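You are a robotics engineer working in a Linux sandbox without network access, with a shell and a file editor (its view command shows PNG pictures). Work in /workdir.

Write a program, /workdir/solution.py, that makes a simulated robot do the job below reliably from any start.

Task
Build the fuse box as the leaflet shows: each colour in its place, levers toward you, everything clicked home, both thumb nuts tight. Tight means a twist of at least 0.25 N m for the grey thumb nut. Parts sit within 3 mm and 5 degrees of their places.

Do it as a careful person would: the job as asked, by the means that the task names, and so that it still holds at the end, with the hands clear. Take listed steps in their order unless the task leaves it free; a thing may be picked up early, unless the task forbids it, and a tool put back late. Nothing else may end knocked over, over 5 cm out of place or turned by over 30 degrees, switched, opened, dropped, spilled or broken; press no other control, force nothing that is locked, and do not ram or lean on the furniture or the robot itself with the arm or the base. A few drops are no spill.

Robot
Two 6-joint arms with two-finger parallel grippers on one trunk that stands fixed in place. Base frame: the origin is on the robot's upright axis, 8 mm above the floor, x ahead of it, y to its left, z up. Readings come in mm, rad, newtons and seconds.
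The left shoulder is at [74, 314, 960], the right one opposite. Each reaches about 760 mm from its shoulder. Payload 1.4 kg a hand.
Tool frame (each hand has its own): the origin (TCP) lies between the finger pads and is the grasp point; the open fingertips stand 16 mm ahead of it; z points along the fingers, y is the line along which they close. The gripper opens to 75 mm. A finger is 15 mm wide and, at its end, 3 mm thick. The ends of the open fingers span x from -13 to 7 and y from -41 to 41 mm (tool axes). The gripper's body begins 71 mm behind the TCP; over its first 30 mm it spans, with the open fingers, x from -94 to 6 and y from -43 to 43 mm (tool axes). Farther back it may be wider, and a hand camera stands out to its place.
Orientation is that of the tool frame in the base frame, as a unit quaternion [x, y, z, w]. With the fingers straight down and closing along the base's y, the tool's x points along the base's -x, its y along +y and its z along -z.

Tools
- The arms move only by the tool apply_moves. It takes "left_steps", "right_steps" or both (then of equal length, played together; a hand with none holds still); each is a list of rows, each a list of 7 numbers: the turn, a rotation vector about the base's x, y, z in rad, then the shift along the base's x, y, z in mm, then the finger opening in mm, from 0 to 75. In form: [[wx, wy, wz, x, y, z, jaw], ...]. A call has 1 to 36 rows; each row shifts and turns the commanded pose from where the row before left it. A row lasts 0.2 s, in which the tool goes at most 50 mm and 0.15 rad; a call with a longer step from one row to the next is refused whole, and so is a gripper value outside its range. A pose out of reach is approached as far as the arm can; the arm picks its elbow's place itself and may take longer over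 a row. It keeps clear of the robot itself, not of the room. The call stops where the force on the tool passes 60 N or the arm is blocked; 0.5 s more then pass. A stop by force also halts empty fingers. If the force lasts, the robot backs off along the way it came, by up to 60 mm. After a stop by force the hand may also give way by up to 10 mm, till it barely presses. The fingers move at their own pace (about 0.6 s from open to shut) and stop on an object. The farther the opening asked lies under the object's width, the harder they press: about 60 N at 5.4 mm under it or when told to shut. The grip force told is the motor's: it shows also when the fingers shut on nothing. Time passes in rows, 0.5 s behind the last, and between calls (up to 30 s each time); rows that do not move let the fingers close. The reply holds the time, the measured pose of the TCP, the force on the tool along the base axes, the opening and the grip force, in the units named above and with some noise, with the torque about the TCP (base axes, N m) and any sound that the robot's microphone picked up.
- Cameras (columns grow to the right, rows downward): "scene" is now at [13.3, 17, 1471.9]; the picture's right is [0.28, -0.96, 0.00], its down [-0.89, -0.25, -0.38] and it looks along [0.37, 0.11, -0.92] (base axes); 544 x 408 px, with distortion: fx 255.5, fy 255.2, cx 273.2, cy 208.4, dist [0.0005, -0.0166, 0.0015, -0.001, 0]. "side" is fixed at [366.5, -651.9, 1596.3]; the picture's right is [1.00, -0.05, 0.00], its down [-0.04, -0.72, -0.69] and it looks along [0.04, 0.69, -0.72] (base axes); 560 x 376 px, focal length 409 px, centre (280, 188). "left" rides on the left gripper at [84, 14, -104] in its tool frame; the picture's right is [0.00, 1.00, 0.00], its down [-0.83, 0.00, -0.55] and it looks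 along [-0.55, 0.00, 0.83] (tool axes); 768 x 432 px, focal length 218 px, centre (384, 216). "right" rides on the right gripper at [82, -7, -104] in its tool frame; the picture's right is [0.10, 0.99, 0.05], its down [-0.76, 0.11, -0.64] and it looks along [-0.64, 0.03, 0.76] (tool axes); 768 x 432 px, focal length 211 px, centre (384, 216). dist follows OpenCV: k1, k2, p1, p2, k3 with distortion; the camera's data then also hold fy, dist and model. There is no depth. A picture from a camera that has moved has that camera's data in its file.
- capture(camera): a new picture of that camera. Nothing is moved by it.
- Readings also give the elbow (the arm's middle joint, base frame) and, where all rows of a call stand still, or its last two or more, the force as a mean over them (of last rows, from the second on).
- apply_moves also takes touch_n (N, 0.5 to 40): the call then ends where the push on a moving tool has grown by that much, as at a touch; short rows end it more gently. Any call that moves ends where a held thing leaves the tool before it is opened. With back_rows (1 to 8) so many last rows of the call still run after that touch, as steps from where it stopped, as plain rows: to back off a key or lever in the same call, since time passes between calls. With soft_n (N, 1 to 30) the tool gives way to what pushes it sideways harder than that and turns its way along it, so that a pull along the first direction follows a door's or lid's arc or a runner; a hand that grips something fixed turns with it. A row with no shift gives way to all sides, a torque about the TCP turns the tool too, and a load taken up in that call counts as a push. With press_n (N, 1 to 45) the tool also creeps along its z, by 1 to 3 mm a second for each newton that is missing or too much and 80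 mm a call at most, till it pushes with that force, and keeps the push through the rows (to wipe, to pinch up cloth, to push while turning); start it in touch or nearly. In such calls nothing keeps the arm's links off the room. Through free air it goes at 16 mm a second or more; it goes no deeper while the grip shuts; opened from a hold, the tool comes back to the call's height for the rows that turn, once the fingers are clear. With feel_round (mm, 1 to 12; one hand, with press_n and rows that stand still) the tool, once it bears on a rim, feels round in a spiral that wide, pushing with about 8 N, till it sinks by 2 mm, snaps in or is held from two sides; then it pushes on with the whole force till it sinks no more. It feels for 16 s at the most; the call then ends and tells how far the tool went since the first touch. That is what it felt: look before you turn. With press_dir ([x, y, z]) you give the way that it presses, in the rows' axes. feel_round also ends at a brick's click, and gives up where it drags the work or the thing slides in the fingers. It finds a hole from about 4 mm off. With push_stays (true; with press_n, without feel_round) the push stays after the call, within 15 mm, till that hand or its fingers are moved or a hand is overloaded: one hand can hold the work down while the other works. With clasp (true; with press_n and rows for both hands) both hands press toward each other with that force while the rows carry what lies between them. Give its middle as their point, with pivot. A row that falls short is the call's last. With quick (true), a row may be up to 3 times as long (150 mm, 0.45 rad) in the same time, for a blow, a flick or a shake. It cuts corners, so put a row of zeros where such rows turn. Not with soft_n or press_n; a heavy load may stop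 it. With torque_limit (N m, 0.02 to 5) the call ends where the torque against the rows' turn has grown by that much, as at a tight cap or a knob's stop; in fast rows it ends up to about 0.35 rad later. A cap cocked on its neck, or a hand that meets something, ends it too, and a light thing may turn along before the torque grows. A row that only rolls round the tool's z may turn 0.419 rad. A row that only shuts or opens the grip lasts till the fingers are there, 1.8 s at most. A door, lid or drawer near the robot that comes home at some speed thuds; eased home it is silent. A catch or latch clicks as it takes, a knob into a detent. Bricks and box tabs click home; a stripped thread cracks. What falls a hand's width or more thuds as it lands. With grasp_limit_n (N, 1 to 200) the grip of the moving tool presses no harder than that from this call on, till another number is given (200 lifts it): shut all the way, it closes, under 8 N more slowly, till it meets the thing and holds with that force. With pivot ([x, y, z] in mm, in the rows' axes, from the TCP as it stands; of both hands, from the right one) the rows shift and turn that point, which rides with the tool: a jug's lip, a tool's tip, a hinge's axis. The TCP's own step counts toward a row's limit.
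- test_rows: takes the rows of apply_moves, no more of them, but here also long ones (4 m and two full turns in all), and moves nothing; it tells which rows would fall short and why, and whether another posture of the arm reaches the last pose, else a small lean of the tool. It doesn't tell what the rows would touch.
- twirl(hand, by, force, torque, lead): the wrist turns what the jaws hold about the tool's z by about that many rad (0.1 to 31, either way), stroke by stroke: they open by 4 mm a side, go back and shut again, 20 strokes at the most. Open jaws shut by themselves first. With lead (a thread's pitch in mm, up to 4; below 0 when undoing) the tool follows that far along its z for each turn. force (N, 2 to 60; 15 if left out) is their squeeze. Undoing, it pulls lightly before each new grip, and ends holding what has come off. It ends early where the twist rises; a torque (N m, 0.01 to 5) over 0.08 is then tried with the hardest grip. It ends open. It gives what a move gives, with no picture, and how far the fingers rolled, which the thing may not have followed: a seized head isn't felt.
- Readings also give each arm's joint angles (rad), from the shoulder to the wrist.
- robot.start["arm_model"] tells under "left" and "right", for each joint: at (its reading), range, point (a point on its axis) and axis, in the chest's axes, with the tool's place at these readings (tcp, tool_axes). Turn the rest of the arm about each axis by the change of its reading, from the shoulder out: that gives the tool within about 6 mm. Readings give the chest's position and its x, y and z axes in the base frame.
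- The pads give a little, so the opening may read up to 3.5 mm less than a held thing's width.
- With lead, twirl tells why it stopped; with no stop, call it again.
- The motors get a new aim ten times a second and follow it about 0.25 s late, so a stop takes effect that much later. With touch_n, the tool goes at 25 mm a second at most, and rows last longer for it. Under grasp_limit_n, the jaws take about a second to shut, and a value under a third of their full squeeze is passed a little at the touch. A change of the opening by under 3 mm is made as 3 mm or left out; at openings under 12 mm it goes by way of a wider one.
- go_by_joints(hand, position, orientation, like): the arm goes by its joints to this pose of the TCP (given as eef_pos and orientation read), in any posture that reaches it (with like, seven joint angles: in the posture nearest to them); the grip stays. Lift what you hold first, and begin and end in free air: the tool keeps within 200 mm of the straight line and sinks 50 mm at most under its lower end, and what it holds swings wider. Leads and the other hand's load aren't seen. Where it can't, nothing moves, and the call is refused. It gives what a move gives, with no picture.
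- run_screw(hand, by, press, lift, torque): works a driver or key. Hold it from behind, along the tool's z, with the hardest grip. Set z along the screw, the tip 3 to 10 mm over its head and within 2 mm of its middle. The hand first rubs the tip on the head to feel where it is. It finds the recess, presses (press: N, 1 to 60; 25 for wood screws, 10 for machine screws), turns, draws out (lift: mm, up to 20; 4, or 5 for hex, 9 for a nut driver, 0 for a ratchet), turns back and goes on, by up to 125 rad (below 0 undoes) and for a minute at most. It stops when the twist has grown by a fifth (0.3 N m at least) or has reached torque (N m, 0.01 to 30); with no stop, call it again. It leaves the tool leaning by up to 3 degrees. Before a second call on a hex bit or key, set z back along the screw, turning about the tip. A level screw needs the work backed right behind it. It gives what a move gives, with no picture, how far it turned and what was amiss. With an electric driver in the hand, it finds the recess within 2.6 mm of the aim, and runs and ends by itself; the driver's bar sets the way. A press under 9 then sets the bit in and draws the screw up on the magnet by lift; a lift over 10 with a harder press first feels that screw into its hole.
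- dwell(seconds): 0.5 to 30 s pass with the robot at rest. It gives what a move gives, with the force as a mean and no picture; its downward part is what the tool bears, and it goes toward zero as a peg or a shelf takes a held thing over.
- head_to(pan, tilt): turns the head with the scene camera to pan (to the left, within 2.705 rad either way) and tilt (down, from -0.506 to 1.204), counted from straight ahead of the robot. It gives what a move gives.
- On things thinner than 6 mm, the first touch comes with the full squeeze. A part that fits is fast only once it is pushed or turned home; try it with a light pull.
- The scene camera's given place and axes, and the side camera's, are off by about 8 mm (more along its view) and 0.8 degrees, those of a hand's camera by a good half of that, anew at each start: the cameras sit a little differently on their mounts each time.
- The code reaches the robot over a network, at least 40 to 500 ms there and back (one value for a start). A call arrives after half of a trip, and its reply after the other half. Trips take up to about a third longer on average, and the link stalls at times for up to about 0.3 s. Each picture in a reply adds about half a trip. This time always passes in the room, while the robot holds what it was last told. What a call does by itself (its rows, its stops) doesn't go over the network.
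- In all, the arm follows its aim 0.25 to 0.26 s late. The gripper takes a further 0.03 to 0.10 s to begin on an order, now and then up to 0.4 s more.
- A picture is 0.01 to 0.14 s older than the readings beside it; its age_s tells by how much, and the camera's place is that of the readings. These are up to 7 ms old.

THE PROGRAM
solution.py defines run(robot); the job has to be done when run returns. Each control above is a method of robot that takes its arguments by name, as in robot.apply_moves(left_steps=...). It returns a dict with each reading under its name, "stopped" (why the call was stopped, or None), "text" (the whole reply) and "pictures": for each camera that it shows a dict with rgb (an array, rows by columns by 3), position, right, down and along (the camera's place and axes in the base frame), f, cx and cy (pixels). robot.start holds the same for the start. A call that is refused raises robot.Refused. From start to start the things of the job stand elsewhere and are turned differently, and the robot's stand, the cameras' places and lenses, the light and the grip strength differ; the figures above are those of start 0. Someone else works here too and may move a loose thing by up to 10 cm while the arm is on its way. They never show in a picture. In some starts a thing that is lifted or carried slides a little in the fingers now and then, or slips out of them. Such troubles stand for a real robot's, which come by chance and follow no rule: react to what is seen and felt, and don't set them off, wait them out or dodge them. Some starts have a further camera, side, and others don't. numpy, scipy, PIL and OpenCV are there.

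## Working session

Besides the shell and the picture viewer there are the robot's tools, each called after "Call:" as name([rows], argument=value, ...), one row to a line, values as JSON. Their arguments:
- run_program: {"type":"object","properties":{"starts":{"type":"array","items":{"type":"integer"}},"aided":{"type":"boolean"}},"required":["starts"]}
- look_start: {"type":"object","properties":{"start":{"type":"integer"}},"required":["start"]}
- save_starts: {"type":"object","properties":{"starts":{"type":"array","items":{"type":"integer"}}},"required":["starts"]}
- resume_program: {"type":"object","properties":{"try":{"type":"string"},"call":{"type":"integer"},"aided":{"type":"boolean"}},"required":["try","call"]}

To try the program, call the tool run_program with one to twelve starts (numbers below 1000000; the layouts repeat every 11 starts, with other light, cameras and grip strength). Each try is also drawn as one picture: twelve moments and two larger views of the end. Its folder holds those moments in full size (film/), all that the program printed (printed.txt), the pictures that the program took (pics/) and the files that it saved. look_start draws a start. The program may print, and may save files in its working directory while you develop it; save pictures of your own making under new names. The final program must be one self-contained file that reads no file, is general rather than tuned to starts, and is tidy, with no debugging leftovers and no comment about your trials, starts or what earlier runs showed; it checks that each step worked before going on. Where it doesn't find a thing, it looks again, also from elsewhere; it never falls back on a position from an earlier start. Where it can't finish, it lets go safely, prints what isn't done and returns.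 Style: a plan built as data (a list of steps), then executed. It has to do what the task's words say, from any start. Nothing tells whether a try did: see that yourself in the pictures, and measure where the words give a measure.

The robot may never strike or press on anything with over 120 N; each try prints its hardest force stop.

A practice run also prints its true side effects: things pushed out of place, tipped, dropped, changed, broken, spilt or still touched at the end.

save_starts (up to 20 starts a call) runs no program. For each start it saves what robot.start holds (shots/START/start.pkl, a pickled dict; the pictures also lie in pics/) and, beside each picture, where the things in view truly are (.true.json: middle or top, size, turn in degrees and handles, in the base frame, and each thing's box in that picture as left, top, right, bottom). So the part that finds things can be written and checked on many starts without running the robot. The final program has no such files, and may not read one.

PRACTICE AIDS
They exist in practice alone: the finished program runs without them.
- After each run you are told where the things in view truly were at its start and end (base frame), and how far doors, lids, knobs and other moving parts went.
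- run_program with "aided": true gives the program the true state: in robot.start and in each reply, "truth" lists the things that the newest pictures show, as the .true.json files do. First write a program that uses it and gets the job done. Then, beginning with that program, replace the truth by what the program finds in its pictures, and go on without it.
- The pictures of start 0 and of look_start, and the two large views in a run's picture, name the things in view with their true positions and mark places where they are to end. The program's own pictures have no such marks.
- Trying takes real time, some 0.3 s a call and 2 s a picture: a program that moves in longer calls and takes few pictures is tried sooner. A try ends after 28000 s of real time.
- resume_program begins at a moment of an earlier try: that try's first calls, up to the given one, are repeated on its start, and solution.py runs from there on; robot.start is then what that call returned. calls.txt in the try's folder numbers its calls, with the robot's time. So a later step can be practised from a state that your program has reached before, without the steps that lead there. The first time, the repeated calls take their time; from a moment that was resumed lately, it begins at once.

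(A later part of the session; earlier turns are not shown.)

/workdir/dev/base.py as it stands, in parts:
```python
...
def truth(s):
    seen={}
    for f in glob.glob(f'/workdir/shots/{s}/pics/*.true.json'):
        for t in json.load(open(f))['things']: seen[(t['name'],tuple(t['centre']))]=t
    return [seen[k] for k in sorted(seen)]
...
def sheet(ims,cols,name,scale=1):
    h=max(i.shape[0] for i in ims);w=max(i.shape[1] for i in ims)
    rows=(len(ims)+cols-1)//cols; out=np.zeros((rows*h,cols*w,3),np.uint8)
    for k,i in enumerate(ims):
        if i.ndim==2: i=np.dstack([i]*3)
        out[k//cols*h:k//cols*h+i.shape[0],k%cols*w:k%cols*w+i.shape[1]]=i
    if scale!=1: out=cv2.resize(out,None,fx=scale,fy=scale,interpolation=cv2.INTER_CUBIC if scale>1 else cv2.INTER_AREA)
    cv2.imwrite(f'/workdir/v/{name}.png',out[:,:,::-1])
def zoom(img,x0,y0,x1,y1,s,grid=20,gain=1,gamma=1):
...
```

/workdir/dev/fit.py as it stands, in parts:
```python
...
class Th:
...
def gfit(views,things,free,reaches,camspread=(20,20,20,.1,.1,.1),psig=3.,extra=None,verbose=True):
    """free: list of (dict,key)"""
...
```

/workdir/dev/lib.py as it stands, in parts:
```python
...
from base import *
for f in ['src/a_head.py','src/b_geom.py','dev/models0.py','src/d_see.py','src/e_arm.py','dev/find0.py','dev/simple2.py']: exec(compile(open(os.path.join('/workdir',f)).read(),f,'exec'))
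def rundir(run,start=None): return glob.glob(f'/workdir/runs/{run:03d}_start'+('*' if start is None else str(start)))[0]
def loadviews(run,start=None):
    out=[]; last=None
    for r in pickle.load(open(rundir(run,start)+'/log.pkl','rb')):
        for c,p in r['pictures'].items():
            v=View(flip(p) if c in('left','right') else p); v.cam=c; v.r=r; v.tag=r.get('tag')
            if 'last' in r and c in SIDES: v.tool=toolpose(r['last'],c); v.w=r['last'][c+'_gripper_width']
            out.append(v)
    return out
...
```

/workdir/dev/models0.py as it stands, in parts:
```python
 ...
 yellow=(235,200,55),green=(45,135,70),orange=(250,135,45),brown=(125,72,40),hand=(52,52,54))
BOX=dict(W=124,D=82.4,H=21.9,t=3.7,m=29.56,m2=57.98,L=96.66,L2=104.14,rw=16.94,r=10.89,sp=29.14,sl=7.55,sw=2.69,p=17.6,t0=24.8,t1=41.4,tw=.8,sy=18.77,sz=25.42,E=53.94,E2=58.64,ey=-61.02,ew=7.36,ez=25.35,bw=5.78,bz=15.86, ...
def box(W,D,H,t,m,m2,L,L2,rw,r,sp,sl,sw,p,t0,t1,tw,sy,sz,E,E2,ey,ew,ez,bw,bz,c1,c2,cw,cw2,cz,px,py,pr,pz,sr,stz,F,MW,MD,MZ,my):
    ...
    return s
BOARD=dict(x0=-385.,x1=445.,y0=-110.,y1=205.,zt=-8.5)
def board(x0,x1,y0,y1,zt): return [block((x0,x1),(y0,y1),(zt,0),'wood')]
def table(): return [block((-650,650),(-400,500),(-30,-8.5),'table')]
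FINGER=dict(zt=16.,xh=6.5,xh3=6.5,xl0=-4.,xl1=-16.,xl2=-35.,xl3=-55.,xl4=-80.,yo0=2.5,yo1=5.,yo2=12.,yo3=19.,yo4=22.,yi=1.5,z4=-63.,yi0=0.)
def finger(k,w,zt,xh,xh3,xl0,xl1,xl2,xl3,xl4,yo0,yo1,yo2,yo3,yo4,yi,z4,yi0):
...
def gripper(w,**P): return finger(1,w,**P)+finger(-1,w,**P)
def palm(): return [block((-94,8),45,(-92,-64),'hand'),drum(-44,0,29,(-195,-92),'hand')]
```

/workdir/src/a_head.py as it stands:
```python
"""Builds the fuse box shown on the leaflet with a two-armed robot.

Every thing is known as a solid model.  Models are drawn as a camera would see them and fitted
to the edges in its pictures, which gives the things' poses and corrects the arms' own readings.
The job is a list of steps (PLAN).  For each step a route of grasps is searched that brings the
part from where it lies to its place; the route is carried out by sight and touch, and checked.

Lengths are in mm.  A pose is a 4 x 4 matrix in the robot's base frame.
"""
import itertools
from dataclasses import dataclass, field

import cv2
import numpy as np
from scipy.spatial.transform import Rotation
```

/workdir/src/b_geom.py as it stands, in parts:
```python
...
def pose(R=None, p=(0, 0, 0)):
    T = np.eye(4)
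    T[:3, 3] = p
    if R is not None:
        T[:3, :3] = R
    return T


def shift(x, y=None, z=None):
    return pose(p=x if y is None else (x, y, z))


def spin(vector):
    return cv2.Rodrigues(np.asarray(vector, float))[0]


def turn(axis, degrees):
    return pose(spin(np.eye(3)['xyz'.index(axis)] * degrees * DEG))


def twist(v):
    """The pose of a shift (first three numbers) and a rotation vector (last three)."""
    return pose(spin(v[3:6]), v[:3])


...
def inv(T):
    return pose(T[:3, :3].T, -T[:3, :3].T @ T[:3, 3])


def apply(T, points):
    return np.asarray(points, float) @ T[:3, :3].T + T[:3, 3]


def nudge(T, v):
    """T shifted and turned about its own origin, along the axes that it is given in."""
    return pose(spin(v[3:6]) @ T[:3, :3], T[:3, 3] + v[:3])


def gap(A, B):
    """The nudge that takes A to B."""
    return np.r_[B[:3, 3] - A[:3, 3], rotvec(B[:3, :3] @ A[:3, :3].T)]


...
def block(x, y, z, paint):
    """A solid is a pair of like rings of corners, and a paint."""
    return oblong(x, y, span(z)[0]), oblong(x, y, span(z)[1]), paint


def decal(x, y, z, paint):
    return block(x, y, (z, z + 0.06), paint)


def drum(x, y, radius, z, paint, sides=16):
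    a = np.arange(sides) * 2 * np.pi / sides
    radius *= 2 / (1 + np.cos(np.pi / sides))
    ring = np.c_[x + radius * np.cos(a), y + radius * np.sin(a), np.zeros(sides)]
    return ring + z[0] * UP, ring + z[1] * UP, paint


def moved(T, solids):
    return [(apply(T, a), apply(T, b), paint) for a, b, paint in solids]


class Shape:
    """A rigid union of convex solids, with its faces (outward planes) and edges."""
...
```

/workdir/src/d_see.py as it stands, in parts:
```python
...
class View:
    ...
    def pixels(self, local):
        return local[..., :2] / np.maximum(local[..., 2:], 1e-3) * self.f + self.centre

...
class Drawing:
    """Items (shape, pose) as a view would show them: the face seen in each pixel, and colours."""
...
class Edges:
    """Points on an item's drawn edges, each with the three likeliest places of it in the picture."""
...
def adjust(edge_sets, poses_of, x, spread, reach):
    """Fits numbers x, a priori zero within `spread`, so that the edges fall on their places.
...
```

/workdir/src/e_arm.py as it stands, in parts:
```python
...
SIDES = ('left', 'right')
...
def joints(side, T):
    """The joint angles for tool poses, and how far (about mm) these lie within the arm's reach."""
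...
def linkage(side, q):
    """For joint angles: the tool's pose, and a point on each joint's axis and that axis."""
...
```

View /workdir/v/a.png

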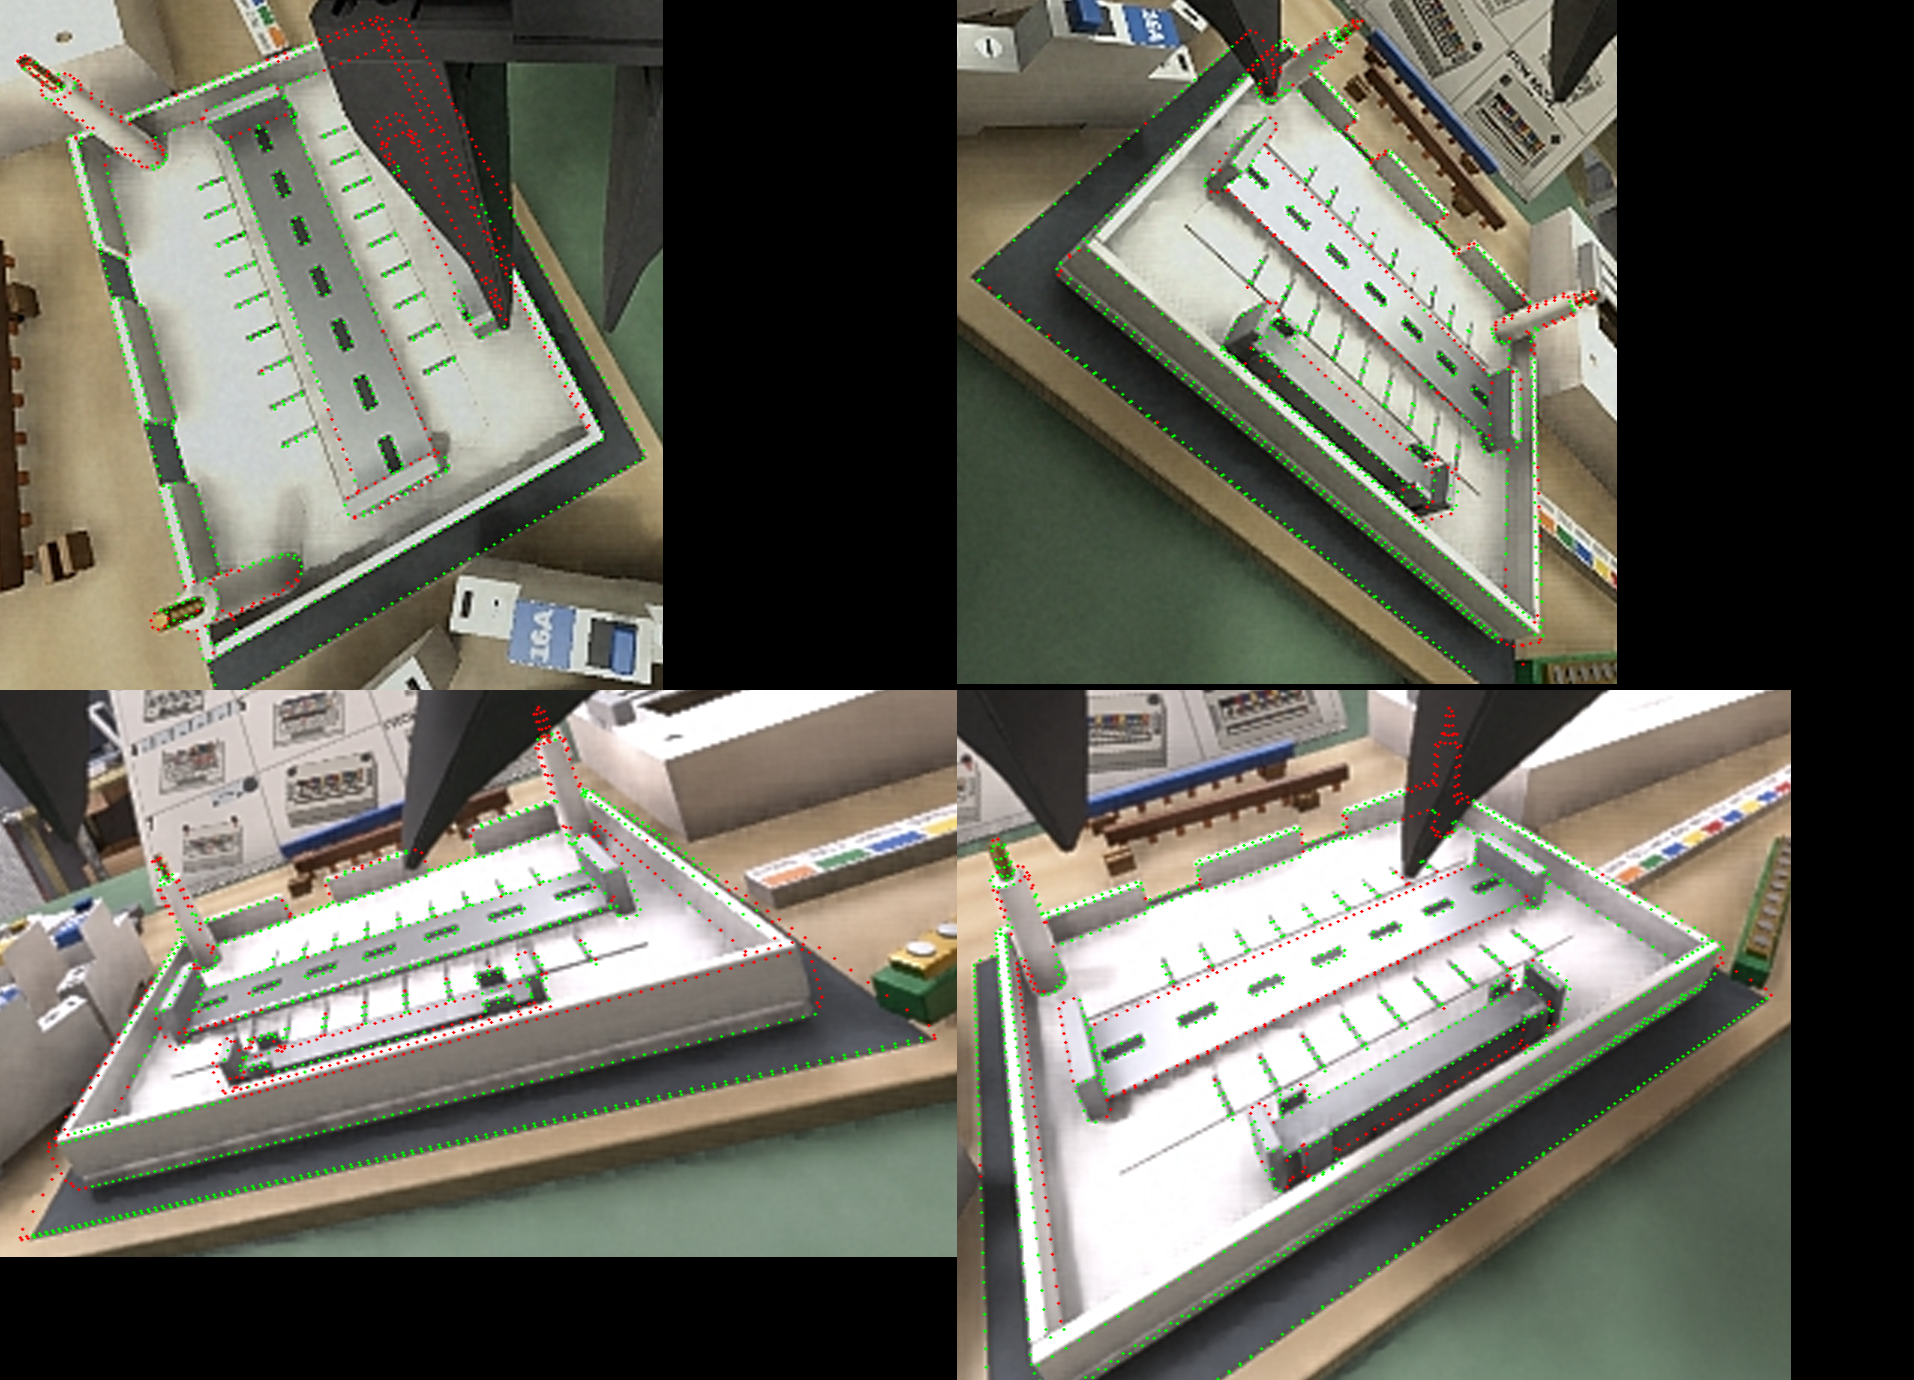

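```bash
cd /workdir && cat > /tmp/a.py <<'E'
exec(open('/workdir/dev/lib.py').read())
V=loadviews(6)
sheet([zoom(V[i].rgb,60,130,700,432,1.5,0,gamma=1.2) for i in (1,3,5,7,9,11,12,13)],2,'a')
E
python /tmp/a.py
```

```text
/workdir/dev/base.py:33: RuntimeWarning: invalid value encountered in power
  o=np.clip(255*(o/255.*gain)**gamma,0,255).astype(np.uint8)
/workdir/dev/base.py:33: RuntimeWarning: invalid value encountered in cast
  o=np.clip(255*(o/255.*gain)**gamma,0,255).astype(np.uint8)
```

View /workdir/v/a.png

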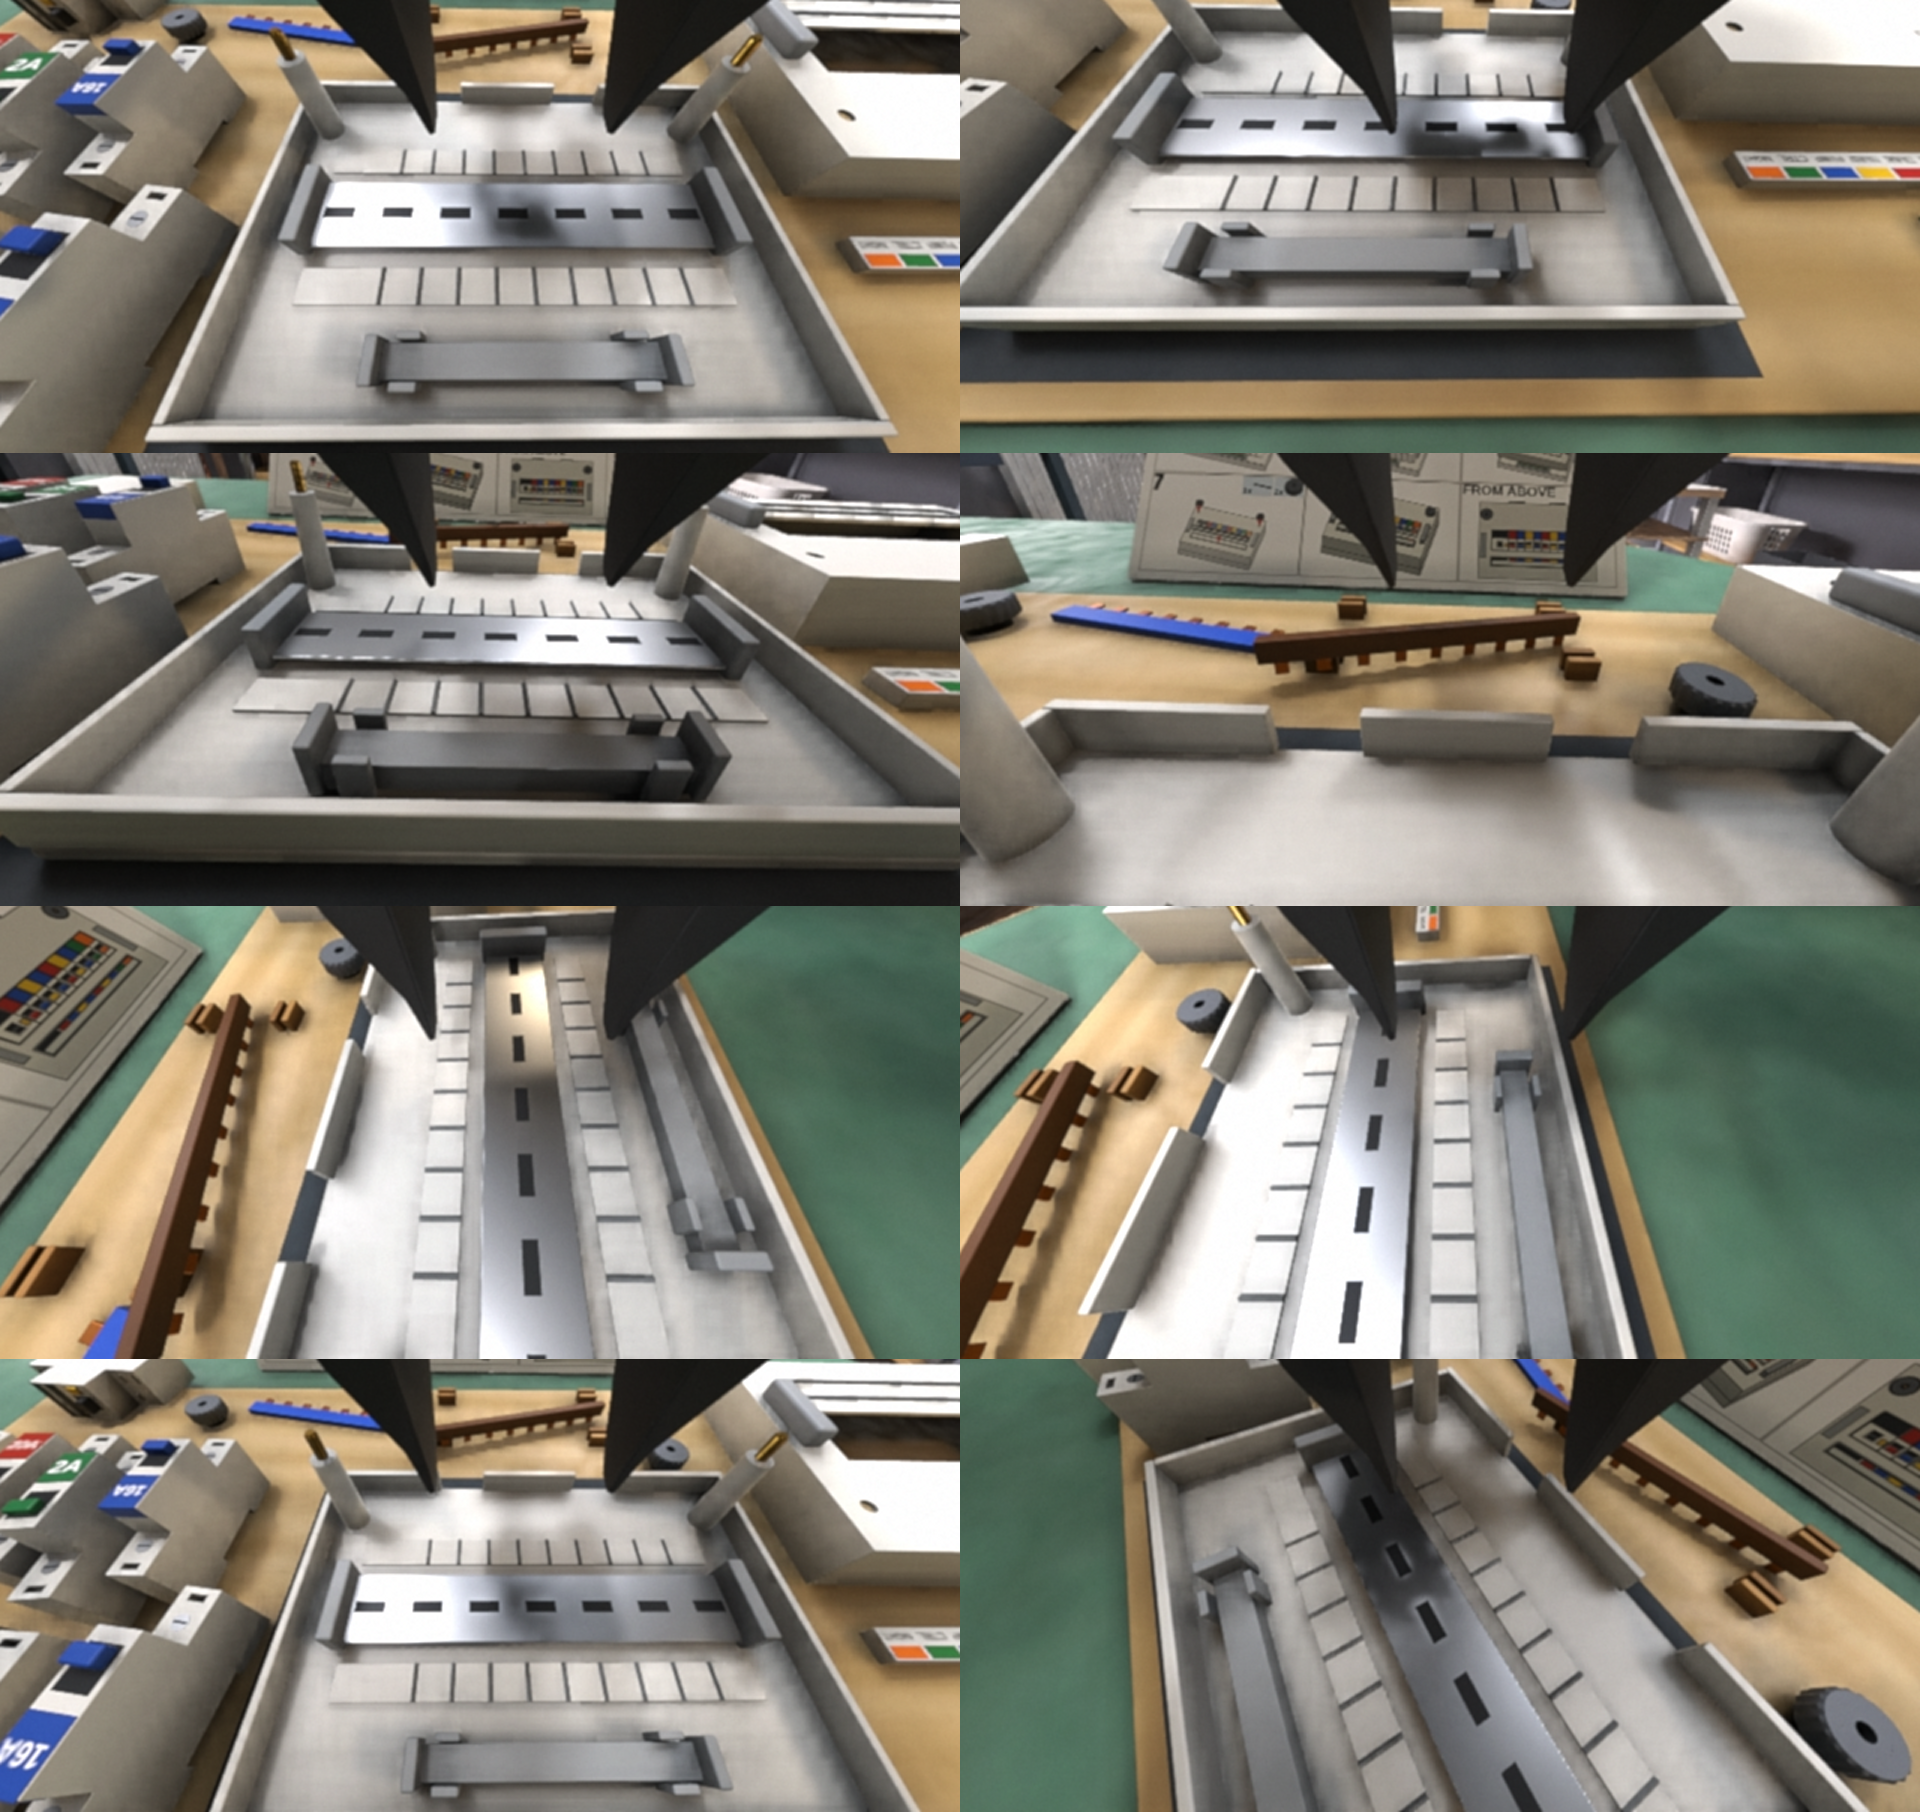

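```bash
cd /workdir && python - <<'E'
import re
s=open('dev/models0.py').read()
a=s.index('BOX=dict'); b=s.index('BOARD=dict')
s=s[:a]+'''BOX=dict(W=124,D=82.4,H=21.9,t=3.5,m=29.56,m2=57.98,L=96.66,L2=104.14,rw=16.94,r=10.89,sp=29.14,sl=7.55,sw=2.69,p=17.6,t0=24.8,t1=41.4,tw=.6,tz=6.,sy=18.77,sz=25.42,E=53.94,E2=58.64,ey=-61.02,ew=7.36,ez=25.35,bw=5.78,bz=15.86,c1=38.92,c2=48.38,cw=6.47,cw2=9.06,cz=21.54,px=108.19,py=55.94,pr=6.84,pz=62.35,sr=2.45,stz=78.18,F=5.,MW=139.2,MD=95.,MZ=1.,my=-1.45,mx=0.)
def box(W,D,H,t,m,m2,L,L2,rw,r,sp,sl,sw,p,t0,t1,tw,tz,sy,sz,E,E2,ey,ew,ez,bw,bz,c1,c2,cw,cw2,cz,px,py,pr,pz,sr,stz,F,MW,MD,MZ,my,mx):
    s=[decal((mx-MW,mx+MW),(my-MD,my+MD),MZ,'mat'),block(W-.01,D-.01,(MZ,F),'white'),block(W,(-D,-D+t),(F,H),'white'),block(m,(D-t,D),(F,H),'white'),
       block(L,rw,(r-1,r),'steel'),block(E,(ey-bw,ey+bw),(F,bz),'grey')]
    for k in(-1,1):
        s+=[block((k*W,k*(W-t)),D-t,(F,H),'white'),block((k*m2,k*W),(D-t,D),(F,H),'white'),block((k*L,k*L2),sy,(F,sz),'grey'),block((k*E,k*E2),(ey-ew,ey+ew),(F,ez),'grey'),
            drum(k*px,py,pr,(F,pz),'white'),drum(k*px,py,sr,(pz,stz),'brass',8)]
        s+=[block((k*c1,k*c2),(ey+j*cw,ey+j*cw2),(F,cz),'grey') for j in(-1,1)]
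        s+=[decal(((i-3.5)*p-tw,(i-3.5)*p+tw),(k*t0,k*t1),tz,'ink') for i in range(9)]
    s+=[decal((i*sp-sl,i*sp+sl),sw,r,'black') for i in range(-3,4)]
    return s
'''+s[b:]
s=s.replace("FINGER=dict(zt=16.,xh=6.5,xh3=6.5,xl0=-4.,xl1=-16.,xl2=-35.,xl3=-55.,xl4=-80.,yo0=2.5,yo1=5.,yo2=12.,yo3=19.,yo4=22.","FINGER=dict(zt=16.,xh=6.5,xh3=6.5,xl0=-4.,xl1=-17.,xl2=-33.,xl3=-48.,xl4=-80.,yo0=2.5,yo1=4.,yo2=9.,yo3=18.,yo4=21.")
s+="def hand(w): return Shape(gripper(w,**FINGER)+palm()+[block((-20,8),(-w/2-22,w/2+22),(-78,-60),'hand')])\n"
open('dev/models0.py','w').write(s)
E
cat > dev/bundle.py <<'E'
exec(open('/workdir/dev/fit.py').read())
def torques(h,T):
    q=joints(h,T)[0]; _,P,A=linkage(h,q)
    com=[(P[1]+P[2])/2,(P[2]+P[3])/2,(P[3]+P[4])/2,apply(T,[-40,0,-105])]; m=[1.2,.9,.5,.75]; first=[1,2,3,5]
    tau=np.zeros(6)
    for c,mm,f in zip(com,m,first):
        for j in range(f+1): tau[j]+=A[j]@np.cross(c-P[j],[0,0,-9.81*mm])/1000
    return q,P,A,tau
def bend(P,A,d):
    D=np.eye(4)
    for p,a,e in zip(P,A,d):
        R=spin(a*e); D=D@pose(R,p-R@p)
    return D
SP=np.r_[[20,20,20,1e-6,1e-6,.05,.001],np.tile(np.r_[[.04]*6,[3,3,3,.015,.015,.015],[1e-6,.003,.003,.01,.02,.03],[1e-6,1e-6,1e-6,.003,.003,.01]],2)]
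def predict(v,x):
    y=x[7:].reshape(2,4,6)[SIDES.index(v.cam)]; q,P,A,tau=v.k
    return bend(P,A,y[0]+y[2]*tau+y[3]*np.tanh(tau/.03))@v.told@twist(y[1])
def tokit(C,T,sc,x):
    K=inv(nudge(T,x[:6]))@C; K[:3,3]/=sc*(1+x[6]); return K
def calibrate(V,T,sc,x):
    U=[v for v in V if v.good]; z=x/SP; w=np.ones(len(U))
    for v in U: v.W=np.linalg.cholesky(np.linalg.inv(np.linalg.inv(v.info)*4+np.diag([.4,.4,.4,.001,.001,.001])**2)).T
    def res(z): return np.r_[np.concatenate([k*v.W@gap(tokit(predict(v,z*SP),T,sc,z*SP),v.pose) for v,k in zip(U,w)]),z]
    for it in range(3):
        r0=res(z); J=np.array([(res(z+e*1e-3)-r0)/1e-3 for e in np.eye(len(z))]).T; z=z-np.linalg.lstsq(J,r0,rcond=None)[0]
        w[:]=1; e=(res(z)[:-len(z)].reshape(-1,6)**2).sum(1); w[:]=1/np.sqrt(1+e/12)
    x=z*SP; G=np.array([gap(tokit(predict(v,x),T,sc,x),v.pose) for v in U])
    print(len(U),'med',np.median(abs(G[:,:3]),0).round(2),np.degrees(np.median(abs(G[:,3:]),0)).round(2),'rms',np.sqrt((G[:,:3]**2).mean(0)).round(2),np.degrees(np.sqrt((G[:,3:]**2).mean(0))).round(2),'z',round(T[2,3]+x[2],1),'sc',round(x[6],4),flush=True)
    return x
def occl(v,sc): 
    H=hand(v.w); return [(Shape(H.solids,1/sc),v.pose@pose((inv(v.told)@v.tool)[:3,:3],(inv(v.told)@v.tool)[:3,3]/sc))]
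E
cat > /tmp/a.py <<'E'
exec(open('/workdir/dev/bundle.py').read())
out=pickle.load(open('/workdir/dev/cal.pkl','rb')); S={}
for st,(T,sc,rec) in out.items():
    V=[v for v in loadviews(8,st) if v.tag=='box']; R=np.eye(6); R[:3,:3]=T[:3,:3]*sc; R[3:,3:]=T[:3,:3]
    for v,r in zip(V,rec):
        v.pose=inv(T)@r['pose']; v.pose[:3,3]/=sc; v.good=r['q']>.365; v.info=R.T@r['info']@R; v.k=torques(v.cam,v.tool); v.sc=sc; v.r=None; v.raw=None; v.rgb=v.rgb.astype(np.uint8)
    S[st]=[V,T,sc,np.zeros(len(SP))]
I=np.eye(4)
class Lazy:
    pass
import builtins
_s=sample
def sample(image,pixels): return _s(image.astype(np.float32,copy=False),pixels)
for it in range(4):
    for st,s in S.items():
        s[3]=calibrate(*s)
        for v in s[0]: v.pose=v.prior=tokit(predict(v,s[3]),s[1],s[2],s[3])
    if it==3: break
    A=[v for s in S.values() for v in s[0]][it%2::2]
    G=Shape(moved(shift(0,0,BOX['MZ']-.2),board(**BOARD)+table()))
    gfit(A,[Th(box,BOX,I)],[(BOX,k) for k in BOX if k not in('F',)],(3,2),camspread=None,extra=lambda v:[(G,I)]+occl(v,v.sc))
    B=Shape(box(**BOX))
    for s in S.values():
        for v in s[0]:
            for reach in (3,2):
                e=Edges(Drawing(v,[(B,I),(G,I)]+occl(v,v.sc)),0,reach); P=v.pose
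                x,v.info,sup=adjust([e],lambda x:[inv(nudge(P,x))],np.zeros(6),[3,3,3,.01,.01,.01],reach); v.pose=nudge(P,x)
            v.q=sup[0]/len(e.points); v.good=v.q>.3; v.E=None
        print(np.sort([v.q for v in s[0]])[[0,2,22,-1]].round(2),end=' ')
    print()
for st,s in S.items():
    for y in s[3][7:].reshape(2,4,6): print(st,'off',np.degrees(y[0]).round(1),'mount',y[1,:3].round(1),np.degrees(y[1,3:]).round(1),'comp',np.degrees(y[2]).round(2),'back',np.degrees(y[3]).round(2))
pickle.dump((BOX,{st:s[1:] for st,s in S.items()}),open('/workdir/dev/cal2.pkl','wb'))
E
time OMP_NUM_THREADS=1 python /tmp/a.py
```

```text
31 med [0.85 1.26 1.17] [0.35 0.14 0.11] rms [1.34 1.55 1.99] [0.39 0.28 0.16] z 746.3 sc 0.0004
38 med [1.17 1.23 1.52] [0.42 0.2  0.11] rms [1.55 2.1  2.95] [0.53 0.35 0.27] z 751.3 sc 0.0006
35 med [0.71 1.25 1.86] [0.53 0.19 0.11] rms [1.24 1.99 2.6 ] [0.61 0.32 0.17] z 759.3 sc 0.002
31 med [0.61 1.7  1.12] [0.45 0.19 0.09] rms [1.23 2.13 2.05] [0.55 0.26 0.14] z 749.1 sc 0.0008
39 med [0.8  1.2  1.24] [0.51 0.24 0.13] rms [1.5  2.   2.56] [0.59 0.35 0.19] z 760.6 sc 0.001
35 med [0.9  1.   1.21] [0.39 0.22 0.13] rms [1.11 1.55 2.34] [0.49 0.3  0.21] z 749.9 sc 0.0013
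support 0.335 rms 0.641 W=123.87 D=81.96 H=22.27 t=3.92 m=29.57 m2=57.56 L=96.44 L2=103.58 rw=16.76 r=11.48 sp=29.03 sl=7.55 sw=2.66 p=17.43 t0=24.80 t1=40.71 tw=0.61 tz=7.04 sy=18.65 sz=25.46 E=53.58 E2=58.04 ey=-60.86 ew=7.28 ez=25.26 bw=5.90 bz=16.80 c1=38.84 c2=47.97 cw=6.42 cw2=8.82 cz=21.66 px=108.25 py=55.83 pr=6.71 pz=62.05 sr=2.30 stz=77.99 MW=138.43(±2.2) MD=95.96(±2.1) MZ=-7.73(±1.9) my=-0.77(±2.1) mx=1.28(±2.2)
[0.29 0.33 0.4  0.49] [0.16 0.37 0.45 0.53] [0.36 0.38 0.45 0.56] [0.33 0.34 0.43 0.5 ] [0.31 0.34 0.42 0.53] [0.33 0.35 0.4  0.53] 
43 med [0.33 0.63 0.44] [0.12 0.11 0.09] rms [0.67 1.05 0.92] [0.24 0.15 0.12] z 743.4 sc 0.0009
43 med [0.78 0.82 0.67] [0.19 0.11 0.08] rms [0.91 1.31 0.87] [0.25 0.16 0.13] z 749.3 sc 0.001
44 med [0.49 0.5  0.46] [0.13 0.1  0.1 ] rms [0.72 1.07 0.68] [0.24 0.15 0.14] z 758.2 sc 0.0024
44 med [0.52 0.75 0.63] [0.19 0.11 0.11] rms [0.77 1.36 0.95] [0.29 0.17 0.14] z 748.4 sc 0.0007
44 med [0.49 0.41 0.75] [0.19 0.13 0.11] rms [0.88 0.88 1.12] [0.24 0.25 0.16] z 754.5 sc 0.0003
44 med [0.82 0.78 0.62] [0.23 0.15 0.14] rms [1.18 1.13 1.05] [0.27 0.25 0.19] z 746.4 sc 0.0008
support 0.417 rms 0.642 W=123.70 D=81.89 H=22.31 t=3.92 m=29.33 m2=57.53 L=96.44 L2=103.58 rw=16.98 r=11.26 sp=29.01 sl=7.50 sw=2.66 p=17.40 t0=24.67 t1=41.17 tw=0.62 tz=6.88 sy=18.71 sz=25.50 E=53.77 E2=58.14 ey=-60.88 ew=7.28 ez=25.57 bw=5.93 bz=16.88 c1=38.86 c2=48.04 cw=6.51 cw2=8.70 cz=21.72 px=108.23 py=55.82 pr=6.69 pz=62.29 sr=2.31 stz=78.14 MW=139.64 MD=96.06 MZ=-1.45 my=-0.49 mx=-0.21
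[0.37 0.41 0.48 0.57] [0.18 0.46 0.52 0.58] [0.47 0.47 0.53 0.58] [0.4  0.44 0.52 0.6 ] [0.4  0.45 0.52 0.6 ] [0.41 0.42 0.49 0.55] 
44 med [0.48 0.45 0.37] [0.1  0.07 0.09] rms [0.7  0.97 0.53] [0.2  0.14 0.11] z 743.0 sc 0.0009
43 med [0.69 0.81 0.5 ] [0.17 0.11 0.07] rms [0.89 1.09 0.78] [0.2  0.15 0.13] z 748.4 sc 0.0013
44 med [0.49 0.63 0.37] [0.16 0.08 0.09] rms [0.73 0.79 0.61] [0.17 0.14 0.13] z 757.7 sc 0.0027
44 med [0.45 0.72 0.55] [0.19 0.09 0.06] rms [0.67 1.19 0.78] [0.26 0.15 0.12] z 747.9 sc 0.0008
44 med [0.41 0.51 0.47] [0.19 0.08 0.1 ] rms [0.83 0.97 0.78] [0.24 0.22 0.16] z 753.6 sc 0.0005
44 med [0.7  0.84 0.51] [0.21 0.12 0.1 ] rms [0.92 0.99 0.67] [0.24 0.21 0.16] z 745.5 sc 0.0011
support 0.425 rms 0.612 W=123.78 D=81.92 H=22.33 t=3.92 m=29.40 m2=57.50 L=96.39 L2=103.47 rw=16.78 r=11.41 sp=28.95 sl=7.52 sw=2.66 p=17.40 t0=24.75 t1=40.93 tw=0.63 tz=7.21 sy=18.74 sz=25.68 E=53.71 E2=58.01 ey=-60.98 ew=7.38 ez=25.57 bw=5.91 bz=16.99 c1=38.88 c2=47.94 cw=6.43 cw2=8.76 cz=21.75 px=108.25 py=55.71 pr=6.72 pz=62.32 sr=2.28 stz=78.32 MW=139.77 MD=96.03 MZ=-1.43 my=-0.66 mx=0.13
[0.36 0.4  0.48 0.56] [0.18 0.46 0.52 0.58] [0.46 0.48 0.52 0.58] [0.4  0.43 0.52 0.59] [0.41 0.45 0.52 0.6 ] [0.41 0.42 0.49 0.56] 
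44 med [0.36 0.44 0.36] [0.11 0.09 0.07] rms [0.76 1.02 0.49] [0.2  0.15 0.11] z 742.7 sc 0.0007
43 med [0.67 0.78 0.49] [0.16 0.11 0.07] rms [0.89 1.06 0.82] [0.2  0.15 0.13] z 747.7 sc 0.0012
44 med [0.56 0.51 0.33] [0.11 0.06 0.1 ] rms [0.7  0.74 0.57] [0.16 0.13 0.13] z 757.4 sc 0.0025
44 med [0.44 0.65 0.41] [0.17 0.11 0.08] rms [0.71 1.12 0.72] [0.24 0.15 0.12] z 747.4 sc 0.0006
44 med [0.38 0.44 0.42] [0.17 0.09 0.09] rms [0.83 0.95 0.79] [0.24 0.23 0.16] z 753.0 sc 0.0004
44 med [0.8  0.83 0.45] [0.21 0.14 0.11] rms [1.07 0.96 0.71] [0.24 0.22 0.16] z 744.8 sc 0.001
1 off [-0.4 -1.4  1.3 -1.8  1.5 -0.5] mount [ 1.7 -2.  -5.3] [-0.4  0.   0.4] comp [ 0.    0.11  0.02  0.29 -0.52 -0.03] back [-0.   -0.    0.    0.04  0.16  0.14]
1 off [-0.8  0.5 -0.4  1.7  0.2 -2.1] mount [-0.5  2.2 -4.2] [-0.5 -0.1 -0.4] comp [ 0.    0.01  0.09  0.38 -0.03  0.02] back [-0.    0.   -0.    0.01  0.15 -0.03]
3 off [3.1 0.7 0.5 5.2 0.6 1.4] mount [-1.4  2.3  4.8] [ 0.5 -0.4  0.3] comp [ 0.    0.06 -0.23  0.1   0.76 -0.06] back [ 0.    0.    0.    0.03 -0.04  0.04]
3 off [ 2.3 -1.1  0.2 -2.2 -0.5  1. ] mount [-0.1 -3.5 -0.9] [-0.5  0.6 -0.3] comp [ 0.    0.11 -0.03  0.26  0.28  0.12] back [-0.   -0.    0.    0.03  0.04  0.3 ]
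4 off [-1.7 -1.3  0.8 -1.5 -1.2 -4.2] mount [ 0.5 -3.5  5.1] [ 0.5 -0.1 -0.4] comp [-0.    0.11 -0.07  0.31 -0.11 -0.1 ] back [ 0.   -0.    0.    0.07  0.04  0.05]
4 off [-1.  -0.4  0.2  2.8  1.8 -0. ] mount [-2.8  1.2 -4.7] [ 0.3 -0.2 -0.5] comp [ 0.    0.05 -0.01  0.32 -0.19  0.06] back [-0.   -0.    0.    0.02  0.11  0.16]
7 off [ 2.5 -0.5  0.3  1.2  2.2  2.8] mount [ 1.  -5.7 -2.3] [-0.1  0.4  0.4] comp [-0.    0.08  0.06  0.31  0.44 -0.09] back [-0.   -0.    0.    0.06  0.11 -0.03]
7 off [ 1.6 -0.9  0.2 -2.3 -0.3 -1.1] mount [ 5.4 -1.1 -3.6] [-0.3  0.7  0.6] comp [ 0.    0.09 -0.03  0.22  0.31  0.05] back [ 0.   -0.    0.   -0.01  0.09  0.24]
10 off [ 0.2 -1.1  0.3  1.6  1.4 -0.5] mount [ 0.8  2.1 -5.1] [-0.   0.1  0. ] comp [ 0.    0.1   0.01  0.29  0.39 -0.05] back [-0.   -0.    0.    0.13  0.1   0.07]
10 off [-1.5 -1.6  1.6  2.4 -3.1 -2. ] mount [ 4.3 -0.2 -2.9] [0.7 0.4 0.3] comp [ 0.    0.15 -0.18  0.49 -0.03  0.1 ] back [ 0.   -0.    0.    0.01  0.05  0.38]
6 off [ 0.6 -0.3  0.1  2.6  0.7 -0.9] mount [ 2.9  1.2 -5.8] [0.7 0.  0.5] comp [-0.    0.05  0.05  0.41  0.45 -0.07] back [-0.   -0.    0.    0.12  0.06  0.14]
6 off [ 0.9  0.3  0.   1.6  2.  -4.6] mount [ 2.  -2.2  6.2] [ 0.3 -0.2 -0.2] comp [-0.    0.02 -0.04  0.36 -0.15  0.12] back [-0.    0.    0.    0.01  0.07  0.4 ]
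real	1m34.049s
user	1m31.887s
sys	0m2.851s
```

```bash
cd /workdir && python - <<'E'
import pickle,re
BOX,_=pickle.load(open('dev/cal2.pkl','rb'))
s=open('dev/models0.py').read()
s=re.sub(r'BOX=dict\(.*\)','BOX=dict('+','.join(f'{k}={v:.2f}' for k,v in BOX.items())+')',s,count=1); open('dev/models0.py','w').write(s)
E
cat > dev/data8.py <<'E'
exec(open('/workdir/dev/bundle.py').read())
CAL=pickle.load(open('/workdir/dev/cal2.pkl','rb'))[1]
_s=sample
def sample(image,pixels): return _s(image.astype(np.float32,copy=False),pixels)
def load8(st):
    """views in the kit frame (kit units) and truth things"""
    T,sc,x=CAL[st]; V=[v for v in loadviews(8,st) if v.cam in SIDES]; things={}
    for v in V:
        v.k=torques(v.cam,v.tool); v.sc=sc; v.st=st; v.pose=v.prior=tokit(predict(v,x),T,sc,x); v.raw=None; v.rgb=v.rgb.astype(np.uint8); v.r=None
    out=[]
    for t in truth(st):
        K=tokit(shift(t['centre'])@turn('z',t['yaw']),T,sc,x); out.append((t['name'],K,t))
    return V,out
def crops(V,p,rad,n=6,size=300,mind=0):
    c=[]
    for v in V:
        l=apply(inv(v.pose),p); u=v.pixels(l)
        if l[2]>30 and 30<u[0]<738 and 30<u[1]<410 and not(u[1]<225 and 250<u[0]<560): c.append((np.linalg.norm(l),v,u,rad*v.f/l[2]))
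    c.sort(key=lambda a:a[0]); o=[]
    for d,v,u,r in c[:n]:
        s=size/2/r; im=cv2.warpAffine(v.rgb,np.array([[s,0,size/2-u[0]*s],[0,s,size/2-u[1]*s]]),(size,size),flags=cv2.INTER_CUBIC); o.append(np.clip(255*(im/255.)**.75,0,255).astype(np.uint8))
    return o
E
cat > /tmp/a.py <<'E'
exec(open('/workdir/dev/data8.py').read())
A={}
for st in CAL:
    V,th=load8(st)
    for n,K,t in th:
        key=[k for k in('grommet','earth','residual','cover','busbar','night','breaker') if k in n][0]
        A.setdefault(key,[]).append(crops(V,K[:3,3],dict(grommet=30,earth=65,residual=70,cover=150,busbar=90,night=60,breaker=60)[key],3,240 if key=='grommet' else 320))
sheet([i for c in A['grommet'] for i in c[:2]]+[],8,'a')
sheet([i for k in('earth','residual') for c in A[k] for i in c[:2]],6,'b')
E
python /tmp/a.py
```

```text
(no output)
```

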